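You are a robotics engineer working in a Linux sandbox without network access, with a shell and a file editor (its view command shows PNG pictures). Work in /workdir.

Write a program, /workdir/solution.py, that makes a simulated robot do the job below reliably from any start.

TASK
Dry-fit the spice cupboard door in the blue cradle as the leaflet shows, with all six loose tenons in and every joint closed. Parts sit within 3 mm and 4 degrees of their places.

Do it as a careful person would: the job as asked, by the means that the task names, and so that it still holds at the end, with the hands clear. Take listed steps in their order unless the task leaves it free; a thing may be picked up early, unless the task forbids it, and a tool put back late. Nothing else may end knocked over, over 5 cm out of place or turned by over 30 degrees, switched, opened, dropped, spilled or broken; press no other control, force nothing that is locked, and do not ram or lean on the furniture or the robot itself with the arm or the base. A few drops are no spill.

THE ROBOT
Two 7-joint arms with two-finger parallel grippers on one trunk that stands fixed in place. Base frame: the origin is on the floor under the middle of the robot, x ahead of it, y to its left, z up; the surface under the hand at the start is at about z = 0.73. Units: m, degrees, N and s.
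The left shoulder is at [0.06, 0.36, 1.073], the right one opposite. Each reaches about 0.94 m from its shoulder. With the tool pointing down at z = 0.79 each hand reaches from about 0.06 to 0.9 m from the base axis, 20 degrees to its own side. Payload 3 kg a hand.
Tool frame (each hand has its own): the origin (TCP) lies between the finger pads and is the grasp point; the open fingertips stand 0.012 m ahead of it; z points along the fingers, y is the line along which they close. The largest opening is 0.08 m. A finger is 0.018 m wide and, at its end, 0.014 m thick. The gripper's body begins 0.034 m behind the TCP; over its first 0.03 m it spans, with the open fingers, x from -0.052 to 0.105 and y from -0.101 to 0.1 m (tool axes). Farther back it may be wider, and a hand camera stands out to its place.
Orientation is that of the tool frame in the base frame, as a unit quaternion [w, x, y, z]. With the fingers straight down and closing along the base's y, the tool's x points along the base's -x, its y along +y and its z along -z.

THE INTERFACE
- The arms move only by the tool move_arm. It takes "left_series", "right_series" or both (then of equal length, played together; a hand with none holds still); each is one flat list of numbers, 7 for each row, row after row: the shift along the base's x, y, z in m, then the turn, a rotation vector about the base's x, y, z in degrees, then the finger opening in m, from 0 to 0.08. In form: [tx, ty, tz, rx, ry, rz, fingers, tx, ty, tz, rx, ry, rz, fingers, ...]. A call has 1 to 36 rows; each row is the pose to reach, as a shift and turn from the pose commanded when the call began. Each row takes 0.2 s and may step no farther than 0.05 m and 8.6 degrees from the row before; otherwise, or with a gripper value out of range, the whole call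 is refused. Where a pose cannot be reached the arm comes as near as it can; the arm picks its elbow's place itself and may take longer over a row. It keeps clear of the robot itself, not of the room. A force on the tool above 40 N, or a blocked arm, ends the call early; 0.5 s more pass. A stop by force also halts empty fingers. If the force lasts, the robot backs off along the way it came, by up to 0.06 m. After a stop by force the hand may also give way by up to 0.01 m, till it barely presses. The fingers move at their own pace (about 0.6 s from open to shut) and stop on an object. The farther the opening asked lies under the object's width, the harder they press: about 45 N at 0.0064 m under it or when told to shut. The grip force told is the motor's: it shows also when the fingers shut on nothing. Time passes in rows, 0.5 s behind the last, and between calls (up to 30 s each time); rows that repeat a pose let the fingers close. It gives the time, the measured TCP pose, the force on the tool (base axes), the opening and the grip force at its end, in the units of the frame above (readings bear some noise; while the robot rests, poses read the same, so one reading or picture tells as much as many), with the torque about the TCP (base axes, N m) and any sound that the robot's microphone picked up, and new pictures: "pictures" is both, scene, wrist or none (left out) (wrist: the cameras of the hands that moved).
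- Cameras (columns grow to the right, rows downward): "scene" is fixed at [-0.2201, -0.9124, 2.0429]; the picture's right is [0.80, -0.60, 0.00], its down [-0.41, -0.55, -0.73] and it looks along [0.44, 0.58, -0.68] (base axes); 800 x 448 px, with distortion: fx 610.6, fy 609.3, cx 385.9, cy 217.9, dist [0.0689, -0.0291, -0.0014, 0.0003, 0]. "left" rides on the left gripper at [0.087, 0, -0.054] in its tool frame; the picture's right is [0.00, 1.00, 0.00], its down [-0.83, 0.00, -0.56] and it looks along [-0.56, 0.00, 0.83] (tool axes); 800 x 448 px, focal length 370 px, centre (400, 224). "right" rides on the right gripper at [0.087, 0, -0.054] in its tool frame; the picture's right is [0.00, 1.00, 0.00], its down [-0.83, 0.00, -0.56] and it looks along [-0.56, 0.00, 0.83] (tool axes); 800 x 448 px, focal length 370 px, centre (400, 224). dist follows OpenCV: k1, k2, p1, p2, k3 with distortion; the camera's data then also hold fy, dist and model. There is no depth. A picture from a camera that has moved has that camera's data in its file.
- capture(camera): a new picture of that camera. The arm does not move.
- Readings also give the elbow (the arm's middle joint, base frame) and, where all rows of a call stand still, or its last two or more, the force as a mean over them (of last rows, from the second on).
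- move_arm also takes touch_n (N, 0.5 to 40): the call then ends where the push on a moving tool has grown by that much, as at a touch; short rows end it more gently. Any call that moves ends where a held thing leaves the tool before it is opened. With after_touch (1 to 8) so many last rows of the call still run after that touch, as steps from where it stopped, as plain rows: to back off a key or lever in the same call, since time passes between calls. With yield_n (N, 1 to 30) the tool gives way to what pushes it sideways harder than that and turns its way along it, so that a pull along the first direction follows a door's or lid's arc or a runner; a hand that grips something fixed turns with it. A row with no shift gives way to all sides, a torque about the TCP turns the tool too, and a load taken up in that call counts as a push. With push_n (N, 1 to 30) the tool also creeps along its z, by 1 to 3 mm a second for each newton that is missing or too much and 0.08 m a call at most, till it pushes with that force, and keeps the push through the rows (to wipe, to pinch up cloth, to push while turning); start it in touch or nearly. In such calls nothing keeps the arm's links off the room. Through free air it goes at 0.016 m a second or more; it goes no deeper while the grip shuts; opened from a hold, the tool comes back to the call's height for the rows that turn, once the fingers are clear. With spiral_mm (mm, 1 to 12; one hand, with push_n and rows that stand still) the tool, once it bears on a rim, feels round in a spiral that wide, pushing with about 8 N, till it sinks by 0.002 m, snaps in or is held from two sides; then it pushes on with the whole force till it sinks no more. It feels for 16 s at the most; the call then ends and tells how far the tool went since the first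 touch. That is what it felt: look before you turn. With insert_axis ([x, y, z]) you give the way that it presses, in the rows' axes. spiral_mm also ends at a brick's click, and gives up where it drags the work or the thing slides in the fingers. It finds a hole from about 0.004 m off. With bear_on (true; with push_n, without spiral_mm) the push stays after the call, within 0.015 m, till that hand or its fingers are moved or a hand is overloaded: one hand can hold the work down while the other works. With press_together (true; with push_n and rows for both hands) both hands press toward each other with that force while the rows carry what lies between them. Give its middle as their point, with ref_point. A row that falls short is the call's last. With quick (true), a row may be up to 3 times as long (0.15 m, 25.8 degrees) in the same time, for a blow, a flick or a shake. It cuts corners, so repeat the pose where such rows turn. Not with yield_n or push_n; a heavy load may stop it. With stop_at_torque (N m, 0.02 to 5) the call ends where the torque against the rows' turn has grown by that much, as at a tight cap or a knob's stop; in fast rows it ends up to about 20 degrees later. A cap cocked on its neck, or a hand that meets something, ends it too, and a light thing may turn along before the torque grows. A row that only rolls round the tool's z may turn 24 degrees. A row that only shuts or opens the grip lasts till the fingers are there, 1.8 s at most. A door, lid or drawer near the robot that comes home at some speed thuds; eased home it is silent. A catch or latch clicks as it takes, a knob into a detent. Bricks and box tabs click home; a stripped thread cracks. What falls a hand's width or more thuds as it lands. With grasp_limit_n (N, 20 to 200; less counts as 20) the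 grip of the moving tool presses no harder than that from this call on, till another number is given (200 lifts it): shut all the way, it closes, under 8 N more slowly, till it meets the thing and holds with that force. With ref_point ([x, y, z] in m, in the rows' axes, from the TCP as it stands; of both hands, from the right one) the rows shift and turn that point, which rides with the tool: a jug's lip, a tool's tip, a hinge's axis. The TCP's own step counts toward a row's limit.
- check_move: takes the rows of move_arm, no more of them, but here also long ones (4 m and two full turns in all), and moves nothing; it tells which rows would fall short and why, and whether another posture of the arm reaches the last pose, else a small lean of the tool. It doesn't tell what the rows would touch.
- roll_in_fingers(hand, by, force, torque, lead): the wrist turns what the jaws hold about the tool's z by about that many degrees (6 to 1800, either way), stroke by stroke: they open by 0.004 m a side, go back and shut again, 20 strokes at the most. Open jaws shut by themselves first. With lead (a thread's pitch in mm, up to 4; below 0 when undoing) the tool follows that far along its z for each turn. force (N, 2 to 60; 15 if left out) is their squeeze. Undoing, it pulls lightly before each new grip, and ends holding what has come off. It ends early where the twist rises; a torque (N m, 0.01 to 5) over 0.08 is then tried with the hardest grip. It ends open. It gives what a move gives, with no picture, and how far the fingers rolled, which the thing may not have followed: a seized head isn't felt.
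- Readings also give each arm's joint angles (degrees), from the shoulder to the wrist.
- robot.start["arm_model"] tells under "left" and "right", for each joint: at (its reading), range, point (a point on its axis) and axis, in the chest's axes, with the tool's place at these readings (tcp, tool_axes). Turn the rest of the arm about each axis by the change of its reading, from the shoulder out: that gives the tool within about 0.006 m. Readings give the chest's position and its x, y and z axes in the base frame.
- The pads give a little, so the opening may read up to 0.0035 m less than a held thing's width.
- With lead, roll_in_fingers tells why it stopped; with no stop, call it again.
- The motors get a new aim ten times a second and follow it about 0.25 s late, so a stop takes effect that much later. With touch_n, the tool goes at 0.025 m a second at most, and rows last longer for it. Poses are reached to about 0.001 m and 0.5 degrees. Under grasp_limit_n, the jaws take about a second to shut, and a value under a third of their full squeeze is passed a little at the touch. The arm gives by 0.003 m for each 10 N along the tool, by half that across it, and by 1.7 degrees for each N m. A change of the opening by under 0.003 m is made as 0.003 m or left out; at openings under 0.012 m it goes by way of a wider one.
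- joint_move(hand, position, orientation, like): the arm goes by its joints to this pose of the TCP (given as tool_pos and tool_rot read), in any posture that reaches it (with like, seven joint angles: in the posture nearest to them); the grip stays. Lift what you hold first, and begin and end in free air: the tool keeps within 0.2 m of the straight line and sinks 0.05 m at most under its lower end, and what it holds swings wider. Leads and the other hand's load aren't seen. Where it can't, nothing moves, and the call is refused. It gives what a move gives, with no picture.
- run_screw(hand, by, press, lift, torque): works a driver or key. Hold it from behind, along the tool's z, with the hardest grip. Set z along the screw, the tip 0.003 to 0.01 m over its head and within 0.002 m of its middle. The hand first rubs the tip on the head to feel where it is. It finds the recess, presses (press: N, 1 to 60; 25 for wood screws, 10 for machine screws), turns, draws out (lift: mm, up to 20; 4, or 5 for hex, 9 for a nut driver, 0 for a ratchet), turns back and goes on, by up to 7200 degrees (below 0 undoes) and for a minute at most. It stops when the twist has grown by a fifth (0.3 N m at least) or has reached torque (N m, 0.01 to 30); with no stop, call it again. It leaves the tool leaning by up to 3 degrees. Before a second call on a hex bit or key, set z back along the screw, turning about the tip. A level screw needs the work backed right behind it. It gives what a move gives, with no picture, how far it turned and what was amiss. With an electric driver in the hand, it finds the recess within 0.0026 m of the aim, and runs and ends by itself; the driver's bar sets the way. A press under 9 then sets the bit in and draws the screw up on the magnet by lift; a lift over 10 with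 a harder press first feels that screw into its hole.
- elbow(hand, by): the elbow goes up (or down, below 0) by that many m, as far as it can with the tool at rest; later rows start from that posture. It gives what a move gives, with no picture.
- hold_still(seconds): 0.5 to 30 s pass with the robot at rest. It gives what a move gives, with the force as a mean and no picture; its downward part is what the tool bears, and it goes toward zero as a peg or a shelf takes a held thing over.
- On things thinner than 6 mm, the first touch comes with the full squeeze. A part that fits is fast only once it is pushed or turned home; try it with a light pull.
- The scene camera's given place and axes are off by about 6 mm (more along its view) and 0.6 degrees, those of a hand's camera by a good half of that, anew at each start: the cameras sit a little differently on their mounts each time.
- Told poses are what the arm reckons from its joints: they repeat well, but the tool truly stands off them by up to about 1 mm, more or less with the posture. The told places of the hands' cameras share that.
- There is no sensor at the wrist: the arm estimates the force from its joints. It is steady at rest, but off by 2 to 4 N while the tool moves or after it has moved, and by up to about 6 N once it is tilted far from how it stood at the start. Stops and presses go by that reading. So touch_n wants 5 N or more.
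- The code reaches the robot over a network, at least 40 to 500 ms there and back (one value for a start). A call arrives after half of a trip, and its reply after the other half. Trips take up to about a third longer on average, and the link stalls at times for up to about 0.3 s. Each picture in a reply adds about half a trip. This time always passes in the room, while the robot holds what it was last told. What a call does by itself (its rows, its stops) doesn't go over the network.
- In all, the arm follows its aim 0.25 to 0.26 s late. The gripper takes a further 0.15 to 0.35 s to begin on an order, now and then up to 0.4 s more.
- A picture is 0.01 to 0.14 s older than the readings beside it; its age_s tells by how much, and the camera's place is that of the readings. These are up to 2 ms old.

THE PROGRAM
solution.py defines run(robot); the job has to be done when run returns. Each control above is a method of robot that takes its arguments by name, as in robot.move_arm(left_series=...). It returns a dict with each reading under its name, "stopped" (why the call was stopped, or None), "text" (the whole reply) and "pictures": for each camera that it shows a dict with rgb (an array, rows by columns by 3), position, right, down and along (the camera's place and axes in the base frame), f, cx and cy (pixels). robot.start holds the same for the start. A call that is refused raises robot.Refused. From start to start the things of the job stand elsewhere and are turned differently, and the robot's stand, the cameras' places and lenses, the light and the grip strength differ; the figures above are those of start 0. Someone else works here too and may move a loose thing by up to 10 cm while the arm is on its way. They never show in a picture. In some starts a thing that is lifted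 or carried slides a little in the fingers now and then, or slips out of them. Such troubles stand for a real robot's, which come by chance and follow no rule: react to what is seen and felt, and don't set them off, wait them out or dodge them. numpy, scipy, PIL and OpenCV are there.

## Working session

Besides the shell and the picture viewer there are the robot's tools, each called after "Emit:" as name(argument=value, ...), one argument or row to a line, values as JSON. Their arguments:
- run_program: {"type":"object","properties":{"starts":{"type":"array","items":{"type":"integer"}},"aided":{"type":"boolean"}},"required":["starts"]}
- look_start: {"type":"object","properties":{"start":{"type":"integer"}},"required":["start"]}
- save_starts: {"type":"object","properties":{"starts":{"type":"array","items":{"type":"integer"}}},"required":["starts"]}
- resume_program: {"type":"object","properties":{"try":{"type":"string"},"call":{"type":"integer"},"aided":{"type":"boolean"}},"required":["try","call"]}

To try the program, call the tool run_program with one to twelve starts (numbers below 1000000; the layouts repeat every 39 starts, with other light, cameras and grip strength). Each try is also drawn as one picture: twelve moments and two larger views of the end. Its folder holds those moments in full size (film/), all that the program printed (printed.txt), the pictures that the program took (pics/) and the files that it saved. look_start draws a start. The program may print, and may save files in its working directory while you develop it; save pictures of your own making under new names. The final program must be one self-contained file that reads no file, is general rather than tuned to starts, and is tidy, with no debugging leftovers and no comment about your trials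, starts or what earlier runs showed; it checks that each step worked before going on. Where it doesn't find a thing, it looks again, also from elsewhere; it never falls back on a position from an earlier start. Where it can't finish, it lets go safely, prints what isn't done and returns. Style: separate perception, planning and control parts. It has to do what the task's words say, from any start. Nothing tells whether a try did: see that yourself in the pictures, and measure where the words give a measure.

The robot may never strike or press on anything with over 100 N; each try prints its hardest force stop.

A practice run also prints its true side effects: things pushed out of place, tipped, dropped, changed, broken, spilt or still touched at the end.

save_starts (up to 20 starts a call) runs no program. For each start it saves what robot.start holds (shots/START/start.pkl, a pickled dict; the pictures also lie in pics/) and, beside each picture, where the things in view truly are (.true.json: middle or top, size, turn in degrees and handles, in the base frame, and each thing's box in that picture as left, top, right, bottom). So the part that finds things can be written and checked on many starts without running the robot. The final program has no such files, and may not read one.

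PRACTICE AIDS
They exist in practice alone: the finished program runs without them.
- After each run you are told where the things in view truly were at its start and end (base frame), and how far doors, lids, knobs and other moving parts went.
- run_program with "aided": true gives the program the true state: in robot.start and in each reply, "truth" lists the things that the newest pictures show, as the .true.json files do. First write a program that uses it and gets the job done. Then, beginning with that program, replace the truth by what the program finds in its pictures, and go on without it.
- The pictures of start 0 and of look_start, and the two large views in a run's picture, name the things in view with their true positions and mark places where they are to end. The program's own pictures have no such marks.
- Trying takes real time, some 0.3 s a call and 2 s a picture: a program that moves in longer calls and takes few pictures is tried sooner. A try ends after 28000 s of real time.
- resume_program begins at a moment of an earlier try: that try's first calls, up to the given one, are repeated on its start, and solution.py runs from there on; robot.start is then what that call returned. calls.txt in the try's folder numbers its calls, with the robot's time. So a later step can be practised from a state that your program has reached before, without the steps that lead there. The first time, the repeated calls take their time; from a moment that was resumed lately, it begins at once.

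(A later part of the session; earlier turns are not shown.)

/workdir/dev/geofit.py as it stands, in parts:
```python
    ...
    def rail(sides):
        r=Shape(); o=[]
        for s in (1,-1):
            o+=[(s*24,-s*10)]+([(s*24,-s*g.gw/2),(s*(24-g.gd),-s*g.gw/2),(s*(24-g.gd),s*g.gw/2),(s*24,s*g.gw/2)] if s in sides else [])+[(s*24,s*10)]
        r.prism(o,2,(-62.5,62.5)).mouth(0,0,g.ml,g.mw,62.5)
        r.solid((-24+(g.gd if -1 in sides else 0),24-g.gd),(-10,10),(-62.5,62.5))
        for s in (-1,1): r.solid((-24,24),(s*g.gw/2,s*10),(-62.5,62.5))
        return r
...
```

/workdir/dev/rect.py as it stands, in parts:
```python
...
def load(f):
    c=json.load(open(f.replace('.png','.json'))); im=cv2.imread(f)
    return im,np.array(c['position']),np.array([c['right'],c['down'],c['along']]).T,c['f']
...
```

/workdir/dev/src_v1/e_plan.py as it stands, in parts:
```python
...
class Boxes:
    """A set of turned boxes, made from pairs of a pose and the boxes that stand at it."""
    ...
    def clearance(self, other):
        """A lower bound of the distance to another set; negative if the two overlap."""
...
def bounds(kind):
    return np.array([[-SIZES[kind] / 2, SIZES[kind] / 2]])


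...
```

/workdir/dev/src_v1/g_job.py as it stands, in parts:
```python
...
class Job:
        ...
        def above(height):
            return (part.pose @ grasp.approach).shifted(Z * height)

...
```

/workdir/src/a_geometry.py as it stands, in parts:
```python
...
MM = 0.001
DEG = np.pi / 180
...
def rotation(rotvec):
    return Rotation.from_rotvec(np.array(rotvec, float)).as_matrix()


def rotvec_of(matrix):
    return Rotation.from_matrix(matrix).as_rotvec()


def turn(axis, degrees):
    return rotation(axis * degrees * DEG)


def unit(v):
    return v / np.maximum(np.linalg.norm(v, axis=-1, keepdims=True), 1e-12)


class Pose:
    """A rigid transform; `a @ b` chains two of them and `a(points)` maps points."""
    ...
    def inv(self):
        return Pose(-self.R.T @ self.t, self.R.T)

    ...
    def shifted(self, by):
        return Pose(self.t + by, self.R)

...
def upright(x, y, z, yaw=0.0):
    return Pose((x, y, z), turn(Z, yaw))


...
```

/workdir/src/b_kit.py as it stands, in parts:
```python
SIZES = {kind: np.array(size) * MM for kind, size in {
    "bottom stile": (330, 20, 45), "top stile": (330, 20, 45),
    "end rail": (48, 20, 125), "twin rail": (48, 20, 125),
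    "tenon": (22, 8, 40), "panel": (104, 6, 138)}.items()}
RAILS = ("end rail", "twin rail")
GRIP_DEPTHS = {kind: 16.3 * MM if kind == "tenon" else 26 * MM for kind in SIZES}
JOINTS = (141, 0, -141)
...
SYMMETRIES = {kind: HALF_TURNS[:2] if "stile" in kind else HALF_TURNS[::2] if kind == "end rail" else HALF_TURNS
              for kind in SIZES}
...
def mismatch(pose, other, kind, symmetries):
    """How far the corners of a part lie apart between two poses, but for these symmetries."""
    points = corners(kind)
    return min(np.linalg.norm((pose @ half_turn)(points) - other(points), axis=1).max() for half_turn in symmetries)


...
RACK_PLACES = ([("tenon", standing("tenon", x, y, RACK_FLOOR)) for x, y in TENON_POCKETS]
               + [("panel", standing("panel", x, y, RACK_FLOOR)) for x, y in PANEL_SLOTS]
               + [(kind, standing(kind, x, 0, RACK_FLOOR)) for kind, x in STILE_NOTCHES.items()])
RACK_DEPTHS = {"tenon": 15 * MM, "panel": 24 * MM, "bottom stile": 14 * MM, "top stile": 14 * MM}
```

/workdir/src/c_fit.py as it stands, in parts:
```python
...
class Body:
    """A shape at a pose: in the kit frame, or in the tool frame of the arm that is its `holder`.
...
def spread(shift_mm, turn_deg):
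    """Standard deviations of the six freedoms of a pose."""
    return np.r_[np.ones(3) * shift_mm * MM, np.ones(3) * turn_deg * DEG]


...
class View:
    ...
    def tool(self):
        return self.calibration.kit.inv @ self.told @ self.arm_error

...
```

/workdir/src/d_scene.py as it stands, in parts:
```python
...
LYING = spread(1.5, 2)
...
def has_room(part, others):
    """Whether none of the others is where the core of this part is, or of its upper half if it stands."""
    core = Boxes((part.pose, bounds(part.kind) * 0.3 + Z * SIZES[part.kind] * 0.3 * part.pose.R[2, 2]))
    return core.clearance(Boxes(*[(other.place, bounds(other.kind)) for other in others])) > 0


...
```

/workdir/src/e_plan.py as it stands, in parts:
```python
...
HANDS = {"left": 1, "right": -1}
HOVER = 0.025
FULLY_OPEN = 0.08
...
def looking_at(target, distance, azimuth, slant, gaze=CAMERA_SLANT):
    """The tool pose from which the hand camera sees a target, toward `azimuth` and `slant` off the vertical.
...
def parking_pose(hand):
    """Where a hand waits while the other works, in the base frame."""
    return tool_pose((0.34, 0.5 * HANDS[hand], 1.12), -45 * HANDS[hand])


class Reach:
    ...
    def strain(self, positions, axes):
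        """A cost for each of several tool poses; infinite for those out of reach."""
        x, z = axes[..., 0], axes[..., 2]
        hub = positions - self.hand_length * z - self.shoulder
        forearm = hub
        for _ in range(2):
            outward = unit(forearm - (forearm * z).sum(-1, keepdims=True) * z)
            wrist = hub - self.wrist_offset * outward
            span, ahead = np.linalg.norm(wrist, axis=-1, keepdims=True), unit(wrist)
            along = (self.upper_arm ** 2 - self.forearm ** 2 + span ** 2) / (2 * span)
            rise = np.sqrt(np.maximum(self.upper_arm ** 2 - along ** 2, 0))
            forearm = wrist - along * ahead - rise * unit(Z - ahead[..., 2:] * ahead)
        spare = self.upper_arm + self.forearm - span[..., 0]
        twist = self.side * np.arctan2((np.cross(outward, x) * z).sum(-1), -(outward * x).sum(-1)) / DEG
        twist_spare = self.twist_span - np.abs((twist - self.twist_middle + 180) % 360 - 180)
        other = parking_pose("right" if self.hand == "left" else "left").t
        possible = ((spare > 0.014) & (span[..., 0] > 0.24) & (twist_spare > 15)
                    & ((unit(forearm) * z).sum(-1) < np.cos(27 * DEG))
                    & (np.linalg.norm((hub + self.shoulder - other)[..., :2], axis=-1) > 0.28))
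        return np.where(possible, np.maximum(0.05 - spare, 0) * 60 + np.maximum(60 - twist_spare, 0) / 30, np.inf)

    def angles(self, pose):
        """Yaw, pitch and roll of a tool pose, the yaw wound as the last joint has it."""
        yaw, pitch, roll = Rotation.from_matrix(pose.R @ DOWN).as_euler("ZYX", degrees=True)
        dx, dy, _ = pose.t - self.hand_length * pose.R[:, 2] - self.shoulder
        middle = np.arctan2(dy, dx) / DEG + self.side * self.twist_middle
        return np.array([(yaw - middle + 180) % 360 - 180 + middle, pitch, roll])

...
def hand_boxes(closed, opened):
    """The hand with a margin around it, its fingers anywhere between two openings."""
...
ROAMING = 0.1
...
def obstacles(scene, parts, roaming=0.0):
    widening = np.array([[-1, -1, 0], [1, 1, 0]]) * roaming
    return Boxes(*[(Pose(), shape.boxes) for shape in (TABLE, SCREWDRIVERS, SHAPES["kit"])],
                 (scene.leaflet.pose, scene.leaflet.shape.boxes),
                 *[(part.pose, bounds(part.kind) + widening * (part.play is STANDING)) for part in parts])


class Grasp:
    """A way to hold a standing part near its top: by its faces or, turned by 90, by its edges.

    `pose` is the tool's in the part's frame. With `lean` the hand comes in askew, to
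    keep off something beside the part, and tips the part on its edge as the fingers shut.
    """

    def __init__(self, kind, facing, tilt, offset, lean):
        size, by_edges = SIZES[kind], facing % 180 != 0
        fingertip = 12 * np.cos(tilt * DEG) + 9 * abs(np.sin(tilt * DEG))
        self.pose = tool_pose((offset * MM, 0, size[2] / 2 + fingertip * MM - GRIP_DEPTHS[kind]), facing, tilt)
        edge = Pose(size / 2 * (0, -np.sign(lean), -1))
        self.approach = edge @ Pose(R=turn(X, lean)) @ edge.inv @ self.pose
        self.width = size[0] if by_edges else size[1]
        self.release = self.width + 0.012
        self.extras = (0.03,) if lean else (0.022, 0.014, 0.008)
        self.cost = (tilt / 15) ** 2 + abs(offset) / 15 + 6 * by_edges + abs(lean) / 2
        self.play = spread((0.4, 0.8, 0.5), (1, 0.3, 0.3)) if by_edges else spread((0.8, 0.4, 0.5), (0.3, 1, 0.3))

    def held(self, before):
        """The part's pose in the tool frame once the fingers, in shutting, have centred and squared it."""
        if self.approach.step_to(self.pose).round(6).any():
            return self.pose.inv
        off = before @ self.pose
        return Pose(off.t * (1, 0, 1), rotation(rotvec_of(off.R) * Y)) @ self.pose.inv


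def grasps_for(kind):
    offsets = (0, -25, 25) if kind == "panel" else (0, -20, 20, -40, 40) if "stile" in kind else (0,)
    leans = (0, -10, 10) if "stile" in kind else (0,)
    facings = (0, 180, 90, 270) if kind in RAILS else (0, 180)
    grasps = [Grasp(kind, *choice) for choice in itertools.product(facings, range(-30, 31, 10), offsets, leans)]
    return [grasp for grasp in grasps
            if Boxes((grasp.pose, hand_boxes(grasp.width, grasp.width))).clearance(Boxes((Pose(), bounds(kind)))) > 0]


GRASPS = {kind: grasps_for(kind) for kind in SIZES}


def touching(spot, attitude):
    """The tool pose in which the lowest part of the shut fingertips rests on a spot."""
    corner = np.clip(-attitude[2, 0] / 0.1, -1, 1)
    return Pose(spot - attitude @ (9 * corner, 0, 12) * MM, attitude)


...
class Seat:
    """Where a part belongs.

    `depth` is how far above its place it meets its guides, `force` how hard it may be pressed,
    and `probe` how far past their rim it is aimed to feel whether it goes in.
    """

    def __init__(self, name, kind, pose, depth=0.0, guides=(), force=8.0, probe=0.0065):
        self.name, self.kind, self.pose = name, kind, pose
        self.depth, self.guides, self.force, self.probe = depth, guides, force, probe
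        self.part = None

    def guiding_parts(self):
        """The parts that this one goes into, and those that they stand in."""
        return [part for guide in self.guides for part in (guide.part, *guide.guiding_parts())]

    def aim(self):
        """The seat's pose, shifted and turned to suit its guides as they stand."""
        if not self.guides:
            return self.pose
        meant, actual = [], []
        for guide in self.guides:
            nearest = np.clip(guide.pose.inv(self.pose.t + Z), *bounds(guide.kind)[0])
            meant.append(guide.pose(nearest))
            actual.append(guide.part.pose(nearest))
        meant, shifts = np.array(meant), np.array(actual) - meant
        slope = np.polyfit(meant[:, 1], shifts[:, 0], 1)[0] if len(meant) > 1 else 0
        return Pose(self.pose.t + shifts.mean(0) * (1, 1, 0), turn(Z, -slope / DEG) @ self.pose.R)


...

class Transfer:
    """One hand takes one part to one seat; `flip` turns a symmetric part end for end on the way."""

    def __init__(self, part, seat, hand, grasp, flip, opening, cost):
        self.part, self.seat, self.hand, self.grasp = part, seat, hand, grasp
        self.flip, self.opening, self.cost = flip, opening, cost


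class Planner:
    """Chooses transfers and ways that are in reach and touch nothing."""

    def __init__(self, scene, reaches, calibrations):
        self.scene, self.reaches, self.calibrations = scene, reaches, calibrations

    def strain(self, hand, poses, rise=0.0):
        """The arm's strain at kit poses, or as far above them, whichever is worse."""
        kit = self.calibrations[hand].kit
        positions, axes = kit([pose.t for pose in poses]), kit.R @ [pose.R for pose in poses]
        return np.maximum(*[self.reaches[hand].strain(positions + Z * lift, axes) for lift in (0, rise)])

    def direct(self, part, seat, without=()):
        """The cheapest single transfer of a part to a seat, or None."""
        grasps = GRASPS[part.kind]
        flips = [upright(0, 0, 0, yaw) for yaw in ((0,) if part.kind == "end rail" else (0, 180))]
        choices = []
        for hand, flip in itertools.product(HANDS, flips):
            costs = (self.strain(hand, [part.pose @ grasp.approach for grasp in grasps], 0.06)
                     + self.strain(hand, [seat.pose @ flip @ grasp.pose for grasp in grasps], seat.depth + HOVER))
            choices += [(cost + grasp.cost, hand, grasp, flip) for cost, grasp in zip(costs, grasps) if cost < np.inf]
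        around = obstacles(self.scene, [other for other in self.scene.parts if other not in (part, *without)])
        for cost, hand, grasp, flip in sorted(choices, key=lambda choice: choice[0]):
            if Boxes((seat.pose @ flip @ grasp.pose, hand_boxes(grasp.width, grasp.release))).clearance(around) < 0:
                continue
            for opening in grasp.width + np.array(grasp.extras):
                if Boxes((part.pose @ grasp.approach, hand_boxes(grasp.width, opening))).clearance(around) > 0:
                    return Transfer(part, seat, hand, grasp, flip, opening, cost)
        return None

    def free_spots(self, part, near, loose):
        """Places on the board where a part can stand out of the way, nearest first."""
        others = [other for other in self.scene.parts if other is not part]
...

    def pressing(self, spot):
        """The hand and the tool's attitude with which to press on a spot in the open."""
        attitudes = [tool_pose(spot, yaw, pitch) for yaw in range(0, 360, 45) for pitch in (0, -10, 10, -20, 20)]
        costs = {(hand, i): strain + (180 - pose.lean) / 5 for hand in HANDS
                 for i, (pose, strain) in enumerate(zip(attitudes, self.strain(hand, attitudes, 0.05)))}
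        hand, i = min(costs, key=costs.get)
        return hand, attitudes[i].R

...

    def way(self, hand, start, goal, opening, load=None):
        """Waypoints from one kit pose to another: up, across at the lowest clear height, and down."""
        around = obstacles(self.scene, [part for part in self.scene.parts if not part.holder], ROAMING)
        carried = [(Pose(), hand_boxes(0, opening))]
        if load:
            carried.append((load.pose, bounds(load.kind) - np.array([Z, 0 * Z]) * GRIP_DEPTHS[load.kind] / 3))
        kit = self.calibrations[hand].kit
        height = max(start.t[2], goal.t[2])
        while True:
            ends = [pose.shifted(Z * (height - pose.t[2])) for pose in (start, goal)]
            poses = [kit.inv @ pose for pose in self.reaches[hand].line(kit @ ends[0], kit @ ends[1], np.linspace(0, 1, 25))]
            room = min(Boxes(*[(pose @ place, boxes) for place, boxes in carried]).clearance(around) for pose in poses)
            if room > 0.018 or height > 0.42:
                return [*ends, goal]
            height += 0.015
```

View /workdir/v/a.png

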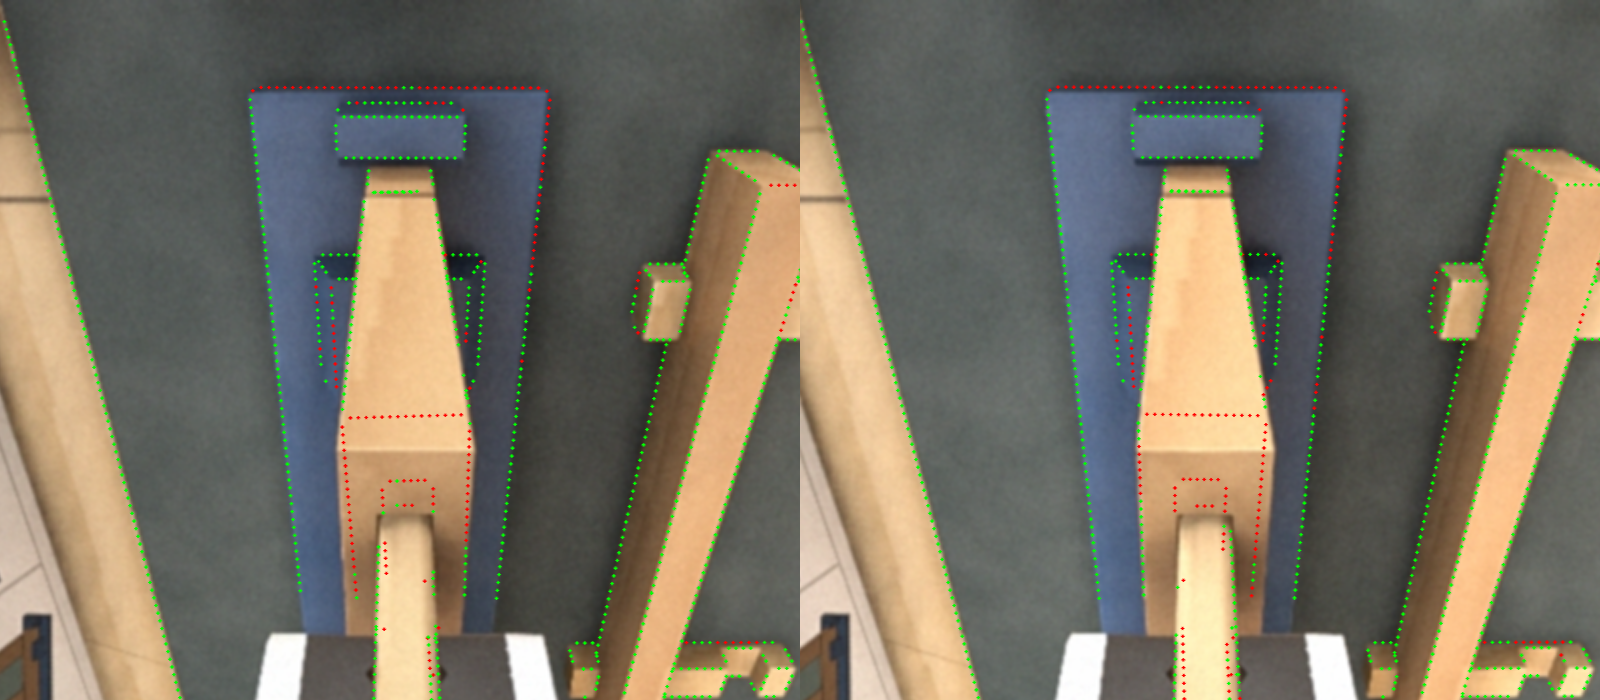

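```bash
cd /workdir; python3 - <<'E'
p='src/e_plan.py'; s=open(p).read()
a=s.index('class Grasp:'); b=s.index('def touching(')
s=s[:a]+'''class Grasp:
    """A way to hold a part: `pose` is the tool's in the part's frame, and `top` the face that it comes from.

    With an `approach` of its own the hand comes in askew, to keep off something beside
    the part, and tips the part on its edge as the fingers shut.
    """

    def __init__(self, kind, pose, top, cost, approach=None):
        closing = np.abs(pose.R[:, 1]) > 0.5
        self.kind, self.pose, self.top, self.cost, self.approach = kind, pose, top, cost, approach or pose
        self.width = SIZES[kind][closing][0]
        self.release = self.width + 0.012
        self.openings = self.width + np.array((0.03,) if approach else (0.022, 0.014, 0.008))
        self.play = spread(np.where(closing, 0.4, np.where(top, 0.5, 0.8)), np.where(closing, 1, 0.3))

    def hand(self, part_pose, opening):
        return Boxes((part_pose @ self.pose, hand_boxes(self.width, opening)))

    @property
    def fits(self):
        """Whether only the pads touch the part."""
        return self.hand(Pose(), self.width).clearance(Boxes((Pose(), bounds(self.kind)))) > 0

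    def opening_at(self, part_pose, around):
        """The widest opening with which the hand has room at a part, or None."""
        return next((opening for opening in self.openings
                     if Boxes((part_pose @ self.approach, hand_boxes(self.width, opening))).clearance(around) > 0), None)

    def turned(self, half_turn):
        return Grasp(self.kind, half_turn @ self.pose, half_turn(self.top), self.cost)

    def held(self, before):
        """The part's pose in the tool frame once the fingers, in shutting, have centred and squared it."""
        if self.approach is not self.pose:
            return self.pose.inv
        off = before @ self.pose
        return Pose(off.t * (1, 0, 1), rotation(rotvec_of(off.R) * Y)) @ self.pose.inv


def pinch(kind, top, closing, tilt, shift, depth):
    """The tool's pose, in a part's frame, with the fingertips reaching so deep under its `top` face."""
    along = turn(closing, tilt) @ -top
    fingertip = (12 * np.cos(tilt * DEG) + 9 * abs(np.sin(tilt * DEG))) * MM
    return Pose(shift + top * (SIZES[kind] / 2 + fingertip - depth), np.array([np.cross(closing, along), closing, along]).T)


def top_grasps(kind):
    """The ways to hold a part near its top end: by its faces and, for a rail, also by its edges."""
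    offsets = (0, -25, 25) if kind == "panel" else (0, -20, 20, -40, 40) if "stile" in kind else (0,)
    leans = (0, -10, 10) if "stile" in kind else (0,)
    closings = (Y, -Y, -X, X) if kind in RAILS else (Y, -Y)
    for closing, tilt, offset, lean in itertools.product(closings, range(-30, 31, 10), offsets, leans):
        pose = pinch(kind, Z, closing, tilt, X * offset * MM, GRIP_DEPTHS[kind])
        edge = Pose(SIZES[kind] / 2 * (0, -np.sign(lean), -1))
        cost = (tilt / 15) ** 2 + abs(offset) / 15 + 6 * abs(closing[0]) + abs(lean) / 2
        yield Grasp(kind, pose, Z, cost, edge @ Pose(R=turn(X, lean)) @ edge.inv @ pose if lean else None)


def low_grasps(part):
    """The ways to hold a part by a side that is up as it lies."""
    size, up, faces = SIZES[part.kind], part.pose.R[2], (*np.eye(3), *-np.eye(3))
    for top, closing in itertools.permutations(faces, 2):
        along = np.cross(closing, top)
        height, width, length = np.abs([top, closing, along]) @ size
        if top @ up > 0.55 and top @ closing == 0 and width < 0.06:
            for tilt, offset, share in itertools.product(range(-40, 41, 10), (0, -1, 1, -2, 2), (1, 0.88, 0.7, 0.5)):
                depth = share * min(height - 1.2 * MM, GRIP_DEPTHS[part.kind])
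                if depth > 4.5 * MM:
                    pose = pinch(part.kind, top, closing, tilt, along * offset * min(length, 0.2) / 8, depth)
                    yield Grasp(part.kind, pose, top, (tilt / 20) ** 2 + abs(offset) / 2 + 8 * (1 - share))


GRASPS = {kind: [grasp for grasp in top_grasps(kind) if grasp.fits] for kind in SIZES}


'''+s[b:]
s=s.replace('''    and `probe` how far past their rim it is aimed to feel whether it goes in.
    """
''','''    and `probe` how far past their rim it is aimed to feel whether it goes in.
    """
''')
s=s.replace('''        self.part = None

    def guiding_parts''','''        self.part, self.failed_pressings = None, 0

    def takes(self, part):
        """Whether a part stands in this seat's guides, though maybe not home."""
        rise = part.pose.t[2] - self.pose.t[2]
        return (part.kind == self.kind and rise < min(self.depth - 0.004, 0.02)
                and mismatch(part.pose, self.pose.shifted(Z * rise), self.kind, SYMMETRIES[self.kind]) < 0.004)

    def guiding_parts''')
a=s.index('class Transfer:')
s=s[:a]+'''class Transfer:
    """One hand takes a part to a seat; `flip` turns a symmetric part end for end on the way.

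    With an `onward` transfer, the seat is the place in the air at which the other hand takes over.
    """

    def __init__(self, part, seat, hand, grasp, flip, opening, cost=0.0, onward=None):
        self.part, self.seat, self.hand, self.grasp = part, seat, hand, grasp
        self.flip, self.opening, self.cost, self.onward = flip, opening, cost, onward


def first(things):
    return next(filter(None, things), None)


def cheapest(choices):
    return sorted((choice for choice in choices if choice[0] < np.inf), key=lambda choice: choice[0])


class Planner:
    """Chooses transfers and ways that are in reach and touch nothing; the more `setbacks`, the more varied."""

    def __init__(self, scene, reaches, calibrations):
        self.scene, self.reaches, self.calibrations = scene, reaches, calibrations
        self.setbacks, self.dice = 0, np.random.default_rng(0)

    def strain(self, hand, poses, rise=0.0):
        """The arm's strain at kit poses, or as far above them, whichever is worse."""
        kit = self.calibrations[hand].kit
        positions = kit(np.reshape([pose.t for pose in poses], (-1, 3)))
        axes = kit.R @ np.reshape([pose.R for pose in poses], (-1, 3, 3))
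        strains = np.maximum(*[self.reaches[hand].strain(positions + Z * lift, axes) for lift in (0, rise)])
        return strains + self.dice.random(len(poses)) * self.setbacks

    def around(self, *without, roaming=0.0):
        """The obstacles, but for these parts."""
        return obstacles(self.scene, [part for part in self.scene.parts if part not in without and not part.holder], roaming)

    def takings(self, part, hand, grasps):
        """The cost of taking a part with each of these grasps."""
        return dict(zip(grasps, self.strain(hand, [part.pose @ grasp.approach for grasp in grasps], 0.06)))

    def deliveries(self, seat, hand, grasps):
        """The cost, grasp and flip of each way in which a hand reaches a seat from above."""
        pairs = [(grasp, flip) for grasp in grasps for flip in SYMMETRIES[seat.kind]
                 if seat.pose.R[2] @ flip(grasp.top) > 0.5]
        strains = self.strain(hand, [seat.pose @ flip @ grasp.pose for grasp, flip in pairs], seat.depth + HOVER)
        return [(strain + grasp.cost, grasp, flip) for strain, (grasp, flip) in zip(strains, pairs)]

    def direct(self, part, seat, without=(), grasps=None):
        """The cheapest single transfer of a part to a seat, or None."""
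        grasps, around, choices = grasps or GRASPS[part.kind], self.around(part, *without), []
        for hand in HANDS:
            costs = self.takings(part, hand, grasps)
            choices += [(cost + costs[grasp], hand, grasp, flip) for cost, grasp, flip in self.deliveries(seat, hand, grasps)]
        for cost, hand, grasp, flip in cheapest(choices):
            opening = grasp.opening_at(part.pose, around)
            if opening and grasp.hand(seat.pose @ flip, grasp.release).clearance(around) > 0:
                return Transfer(part, seat, hand, grasp, flip, opening, cost)
        return None

    # ---- places to put things aside ----

    def free_spots(self, part, near, loose, top=Z):
        """Places on the board where a part can rest out of the way with that face up, nearest first."""
        around, attitude = self.around(part), np.roll(np.eye(3), 2 - np.argmax(np.abs(top)), axis=0)
        attitude = attitude if top.sum() > 0 else turn(X, 180) @ attitude
        half = np.abs(attitude) @ SIZES[part.kind] / 2
        margin = np.array([20, 20, -1] if top[2] else [35, 35, -1]) * MM
        work = np.array([other.pose.t[:2] for other in loose if other is not part]
                        + [(0, joint * MM) for joint in JOINTS])
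        spots = np.array(list(itertools.product(range(-220, 101, 20), range(-420, 421, 30), [0]))) * MM
        for spot in spots[np.argsort(np.linalg.norm((spots - near)[:, :2], axis=1))]:
            if part.kind == "tenon" or np.linalg.norm(work - spot[:2], axis=1).min() > 0.1:
                for yaw in (90, -90, 0, 180)[::1 if part.kind == "end rail" or not top[2] else 2]:
                    place = upright(*spot + Z * half, yaw)
                    if Boxes((place, np.array([[-half - margin, half + margin]]))).clearance(around) > 0:
                        yield Seat("a free spot", part.kind, place @ Pose(R=attitude))

    def resting_places(self, part, grasp, loose):
        """Where a part that is held with a grasp can be set down: in an empty rack, or else on the board."""
        others = [other for other in self.scene.parts if other is not part]
        for kind, pose in RACK_PLACES:
            if kind == part.kind and has_room(Body(kind, pose), others):
                yield Seat("its rack", kind, pose, RACK_DEPTHS[kind])
        if part.kind != "panel":
            yield from itertools.islice(self.free_spots(part, part.place.t, loose, grasp.top), 150)

    def setting_down(self, transfer, loose):
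        """A transfer that gets rid of the part which is held in another, or None."""
        part, hand, grasp, around = transfer.part, transfer.hand, transfer.grasp, self.around()
        return first(Transfer(part, seat, hand, grasp, flip, transfer.opening)
                     for seat in self.resting_places(part, grasp, loose)
                     for _, _, flip in cheapest(self.deliveries(seat, hand, [grasp]))
                     if grasp.hand(seat.pose @ flip, grasp.release).clearance(around) > 0)

    def detour(self, part, spots, helps, grasps=None):
        """A transfer of a part to one of the spots after which `helps()` is true, or None."""
        home = part.pose
        for spot in spots:
            part.pose = spot.pose
            helpful = helps()
            part.pose = home
            transfer = helpful and self.direct(part, spot, grasps=grasps)
            if transfer:
                return transfer
        return None

    # ---- what to do next ----

    def next_transfer(self, seats, loose):
        """The next thing to do for these empty seats: fill one, or make that possible.

        Parts that have fallen come first, then the rail that is most in the way, then the first seat.
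        """
        pairs = [(part, seat) for seat in seats for part in loose if part.kind == seat.kind]
        if seats[0].kind in RAILS and pairs:
            nearest = min((part for part, _ in pairs), key=lambda part: np.abs(part.pose.t[:2] / (1, 2.5)).max())
            foremost = [(part, seat) for part, seat in pairs if part is nearest]
        else:
            foremost = [(part, seat) for part, seat in pairs if seat is seats[0]]
        fallen = [(part, seat) for part, seat in pairs if part.play is LYING]
        for pairs in (fallen, foremost, pairs):
            transfers = list(filter(None, (self.direct(*pair) for pair in pairs)))
            if transfers:
                return min(transfers, key=lambda transfer: transfer.cost)
            for part, seat in pairs:
                transfer = self.clear_way(part, seat, loose) or self.bring_nearer(part, seat, seats, loose)
                if transfer:
                    return transfer
            for part in dict.fromkeys(part for part, _ in pairs if part.play is LYING):
                transfer = self.righting(part, seats, loose) or self.lay_open(part, seats, loose)
                if transfer:
                    return transfer
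        return None

    def clear_way(self, part, seat, loose):
        """A transfer that takes away a rail which stands in the hand's way, or None."""
        rails = [rail for rail in loose if rail.kind in RAILS and rail is not part]
        for count in (1, 2, 3):
            for rail, *rest in itertools.combinations(rails, count):
                if self.direct(part, seat, (rail, *rest)):
                    spots = itertools.islice(self.free_spots(rail, rail.pose.t + (-0.15, 0.15, 0), loose), 150)
                    transfer = self.detour(rail, spots, lambda: self.direct(part, seat, rest))
                    if transfer:
                        return transfer
        return None

    def bring_nearer(self, part, seat, seats, loose):
        """A transfer that stands a part where it can be taken anew for its seat, or None."""
        def easy():
            onward = self.direct(part, seat)
            return onward and onward.cost < 5 + 2 * self.setbacks

        if part.pose.lean > 60:
            return None
        if part.kind == "panel":
            spots = [Seat("the other opening", "panel", other.pose, other.depth, other.guides)
                     for other in seats if other is not seat]
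        else:
            spots = self.free_spots(part, np.array([-0.19, (part.pose.t[1] + seat.pose.t[1]) / 2, 0]), loose)
        return self.detour(part, itertools.islice(spots, 150), easy)

    # ---- parts that have fallen over ----

    def lifts(self, part):
        """The cost, hand, grasp and opening of each way to lift a part as it lies."""
        grasps, around = list(low_grasps(part)), self.around(part)
        costs = {hand: self.takings(part, hand, grasps) for hand in HANDS}
        openings = {grasp: grasp.opening_at(part.pose, around) for grasp in grasps
                    if min(costs[hand][grasp] for hand in HANDS) < np.inf and grasp.fits}
        return cheapest((costs[hand][grasp] + grasp.cost + (grasp.openings[0] - opening) / 0.005, hand, grasp, opening)
                        for hand in HANDS for grasp, opening in openings.items() if opening)

    def righting(self, part, seats, loose):
        """A transfer in which one hand lifts a part as it lies and the other takes it over by its top, or None."""
        around, lifts, takes = self.around(part), self.lifts(part), {hand: [] for hand in HANDS}
        grasps = [grasp for grasp in GRASPS[part.kind] if grasp.approach is grasp.pose]
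        goals = [seat for seat in seats if seat.kind == part.kind]
        asides = list(itertools.islice(self.resting_places(part, grasps[0], loose), 6))
        for hand, seat in itertools.product(HANDS, goals + asides if lifts else []):
            for cost, grasp, flip in cheapest(self.deliveries(seat, hand, grasps))[:8]:
                if grasp.hand(seat.pose @ flip, grasp.release).clearance(around) > 0:
                    takes[hand] += [(cost + 6 * (seat in asides), seat, grasp.turned(half_turn), flip @ half_turn)
                                    for half_turn in SYMMETRIES[part.kind]]
        choices = cheapest((lift[0] + take[0], lift[1:], take[1:]) for lift in lifts[:150] for take in takes[OTHER[lift[1]]])
        tried = set()
        for cost, (giver, held, opening), (seat, taken, flip) in choices:
            pair = (giver, held, taken.pose.t.round(4).tobytes(), taken.pose.R.round(3).tobytes())
            if pair not in tried and len(tried) < 3000:
                tried.add(pair)
                meeting = side_by_side(held, taken) and self.meeting(part.kind, giver, held, taken)
                if meeting:
                    onward = Transfer(part, seat, OTHER[giver], taken, flip, taken.openings[0])
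                    return Transfer(part, Seat("the other hand", part.kind, meeting), giver, held, Pose(), opening, cost, onward)
        return None

    def meeting(self, kind, giver, held, taken):
        """A pose for a part, low over the board, at which both hands can hold it with these grasps; or None."""
        a, b = held.pose.R[:, 2], taken.pose.R[:, 2]
        across = unit(b - a) * HANDS[giver]
        ahead = unit(np.cross(a + b + 0.01 * held.pose.R[:, 0], across))
        attitude = np.array([ahead, across, np.cross(ahead, across)])
        middle = self.calibrations[giver].kit.inv((0.5, 0, 0))[1]
        choices = list(itertools.product((-0.15, -0.21, -0.27), (0.17, 0.24, 0.33), (0, -20, 20, 90, -90, 180)))
        poses = [Pose((x, middle, z), turn(Y, swing) @ attitude) for x, z, swing in choices]
        costs = np.array(choices)[:, :2] @ (-15, 10)
        for hand, grasp in ((giver, held), (OTHER[giver], taken)):
            tools = [pose @ grasp.pose for pose in poses]
            costs += self.strain(hand, tools) + [(180 - tool.lean) / 8 + 6 * max(-tool.R[0, 2], 0) for tool in tools]
            costs[[tool.lean < 80 for tool in tools]] = np.inf
        around = self.around(roaming=0.03)
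        return first(pose for _, pose in cheapest(zip(costs, poses))
                     if min(boxes.clearance(around) for boxes in (held.hand(pose, FULLY_OPEN), taken.hand(pose, FULLY_OPEN),
                                                                  Boxes((pose, bounds(kind))))) > 0.02)

    def lay_open(self, part, seats, loose):
        """A transfer that lays a part where there is room to take it for the other hand, or None."""
        grasps = list(dict.fromkeys(grasp for _, _, grasp, _ in self.lifts(part)))[:40]
        if not grasps:
            return None
        spots = (spot for spot in itertools.islice(self.free_spots(part, part.pose.t, loose, grasps[0].top), 150)
                 if self.direct(part, spot, grasps=grasps))
        return self.detour(part, itertools.islice(spots, 0, 24, 4), lambda: self.righting(part, seats, loose), grasps)

    # ---- poses for pressing and looking, and the ways between ----

'''+s[s.index('    def pressing(self, spot):'):]
s=s.replace('''    def way(self, hand, start''','''    def viewpoints(self, hand, spot):
        """Poses from which a hand sees a spot from all around, each as near as is safe, in the order of its last joint."""
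        around, poses = self.around(roaming=0.03), []
        for azimuth in range(0, 360, 45):
            trials = [looking_at(spot, distance, azimuth, slant) for distance in (0.29, 0.35, 0.41) for slant in (25, 12)]
            poses.append(first(pose for pose, strain in zip(trials, self.strain(hand, trials)) if strain < np.inf
                               and Boxes((pose, hand_boxes(0, FULLY_OPEN))).clearance(around) > 0.03))
        return sorted(filter(None, poses), key=lambda pose: self.reaches[hand].angles(self.calibrations[hand].kit @ pose)[0])

    def way(self, hand, start''')
s=s.replace('''        around = obstacles(self.scene, [part for part in self.scene.parts if not part.holder], ROAMING)
        carried = [(Pose(), hand_boxes(0, opening))]
        if load:
            carried.append((load.pose, bounds(load.kind) - np.array([Z, 0 * Z]) * GRIP_DEPTHS[load.kind] / 3))
''','''        around, carried = self.around(roaming=ROAMING), [(Pose(), hand_boxes(0, opening))]
        if load:
            carried.append((load.pose.shifted(Z * GRIP_DEPTHS[load.kind] / 3), bounds(load.kind)))
''')
s=s.replace('''HOVER = 0.025''','''OTHER = {"left": "right", "right": "left"}
HOVER = 0.025''')
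s=s.replace('''parking_pose("right" if self.hand == "left" else "left").t''','''parking_pose(OTHER[self.hand]).t''')
s=s.replace('''def touching(spot''','''def side_by_side(held, taken):
    """Whether one hand can come to a part that the other holds, and that other hand then leave it."""
    def hand(grasp, opening, back):
        return Boxes((grasp.pose @ Pose(-Z * back), hand_boxes(grasp.width, opening)[np.r_[:5, 6:10]]))

    return held.pose.R[:, 2] @ taken.pose.R[:, 2] < 0.5 and all(
        hand(held, held.release, leaving).clearance(hand(taken, taken.openings[0], coming)) > MM
        for leaving, coming in ((0, 0), (0, 0.02), (0.02, 0), (0, 0.05), (0.05, 0)))


def touching(spot''')
open(p,'w').write(s)
E
cat dev/plantest.py
```

```text
exec(open('/workdir/dev/load.py').read())
def layout(s):
    org,T=truth_of(s); st=start_of(s); sc=Scene(); sc.missing=[]
    for t in T:
        p=upright(*(np.array(t.get('centre',[0,0,0]))-org),t.get('yaw',0))
        if 'rail' in t['name']: sc.parts.append(Body(KIND[t['name']],p))
        if t['name']=='grooved stile' and t['tilt']<90: [b for b in sc.parts if b.kind=='bottom stile'][0].pose=p
    L=pickle.load(open('/workdir/dev/leaflets.pkl','rb'))[s]
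    if 0<L[0][1]: sc.leaflet=Pose(*L)
    cal={h:Calibration(Pose()) for h in HANDS}
    for c in cal.values(): c.kit=Pose(org)
    return org,sc,Planner(sc,{h:Reach(st,h) for h in HANDS},cal)
def simulate(org,sc,pl):
    loose=list(sc.parts); out=[]; ok=True; extra=0
    for step in leaflet_steps():
        for n in range(10):
            seats=[x for x in step if x.part is None]
            if not seats: break
            t=pl.next_transfer(seats,loose)
            if t is None: out.append('FAIL '+seats[0].name); return False,out,extra
            g=t.grasp.pose; e=Rotation.from_matrix(g.R@DOWN).as_euler('ZYX',degrees=True)
            tag=t.hand[0].upper()+('e' if t.grasp.width>0.03 else '')+('%+d'%round(e[1]) if abs(e[1])>1 else '')+('@%d'%round(g.t[0]*1000) if abs(g.t[0])>0.001 else '')+('~' if abs(t.grasp.approach.t[1])>1e-3 else '')+('n' if t.opening-t.grasp.width<0.02 else '')
            if t.seat in step: t.seat.part=t.part; loose.remove(t.part)
            else: tag='[%s %s>(%d,%d)]'%(tag,t.part.kind[:3],*(t.seat.pose.t[:2]*1000)); extra+=1
            t.part.pose=t.seat.pose; out.append(tag)
        else: out.append('LOOP'); return False,out,extra
        out.append('|')
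    return True,out,extra
if __name__=='__main__':
  for s in map(int,sys.argv[1:]) if len(sys.argv)>1 else range(39):
    t0=time.time(); org,sc,pl=layout(s); ok,out,_=simulate(org,sc,pl)
    print(s,org[:2],' '.join(out),'%.0fs'%(time.time()-t0),flush=True)
```

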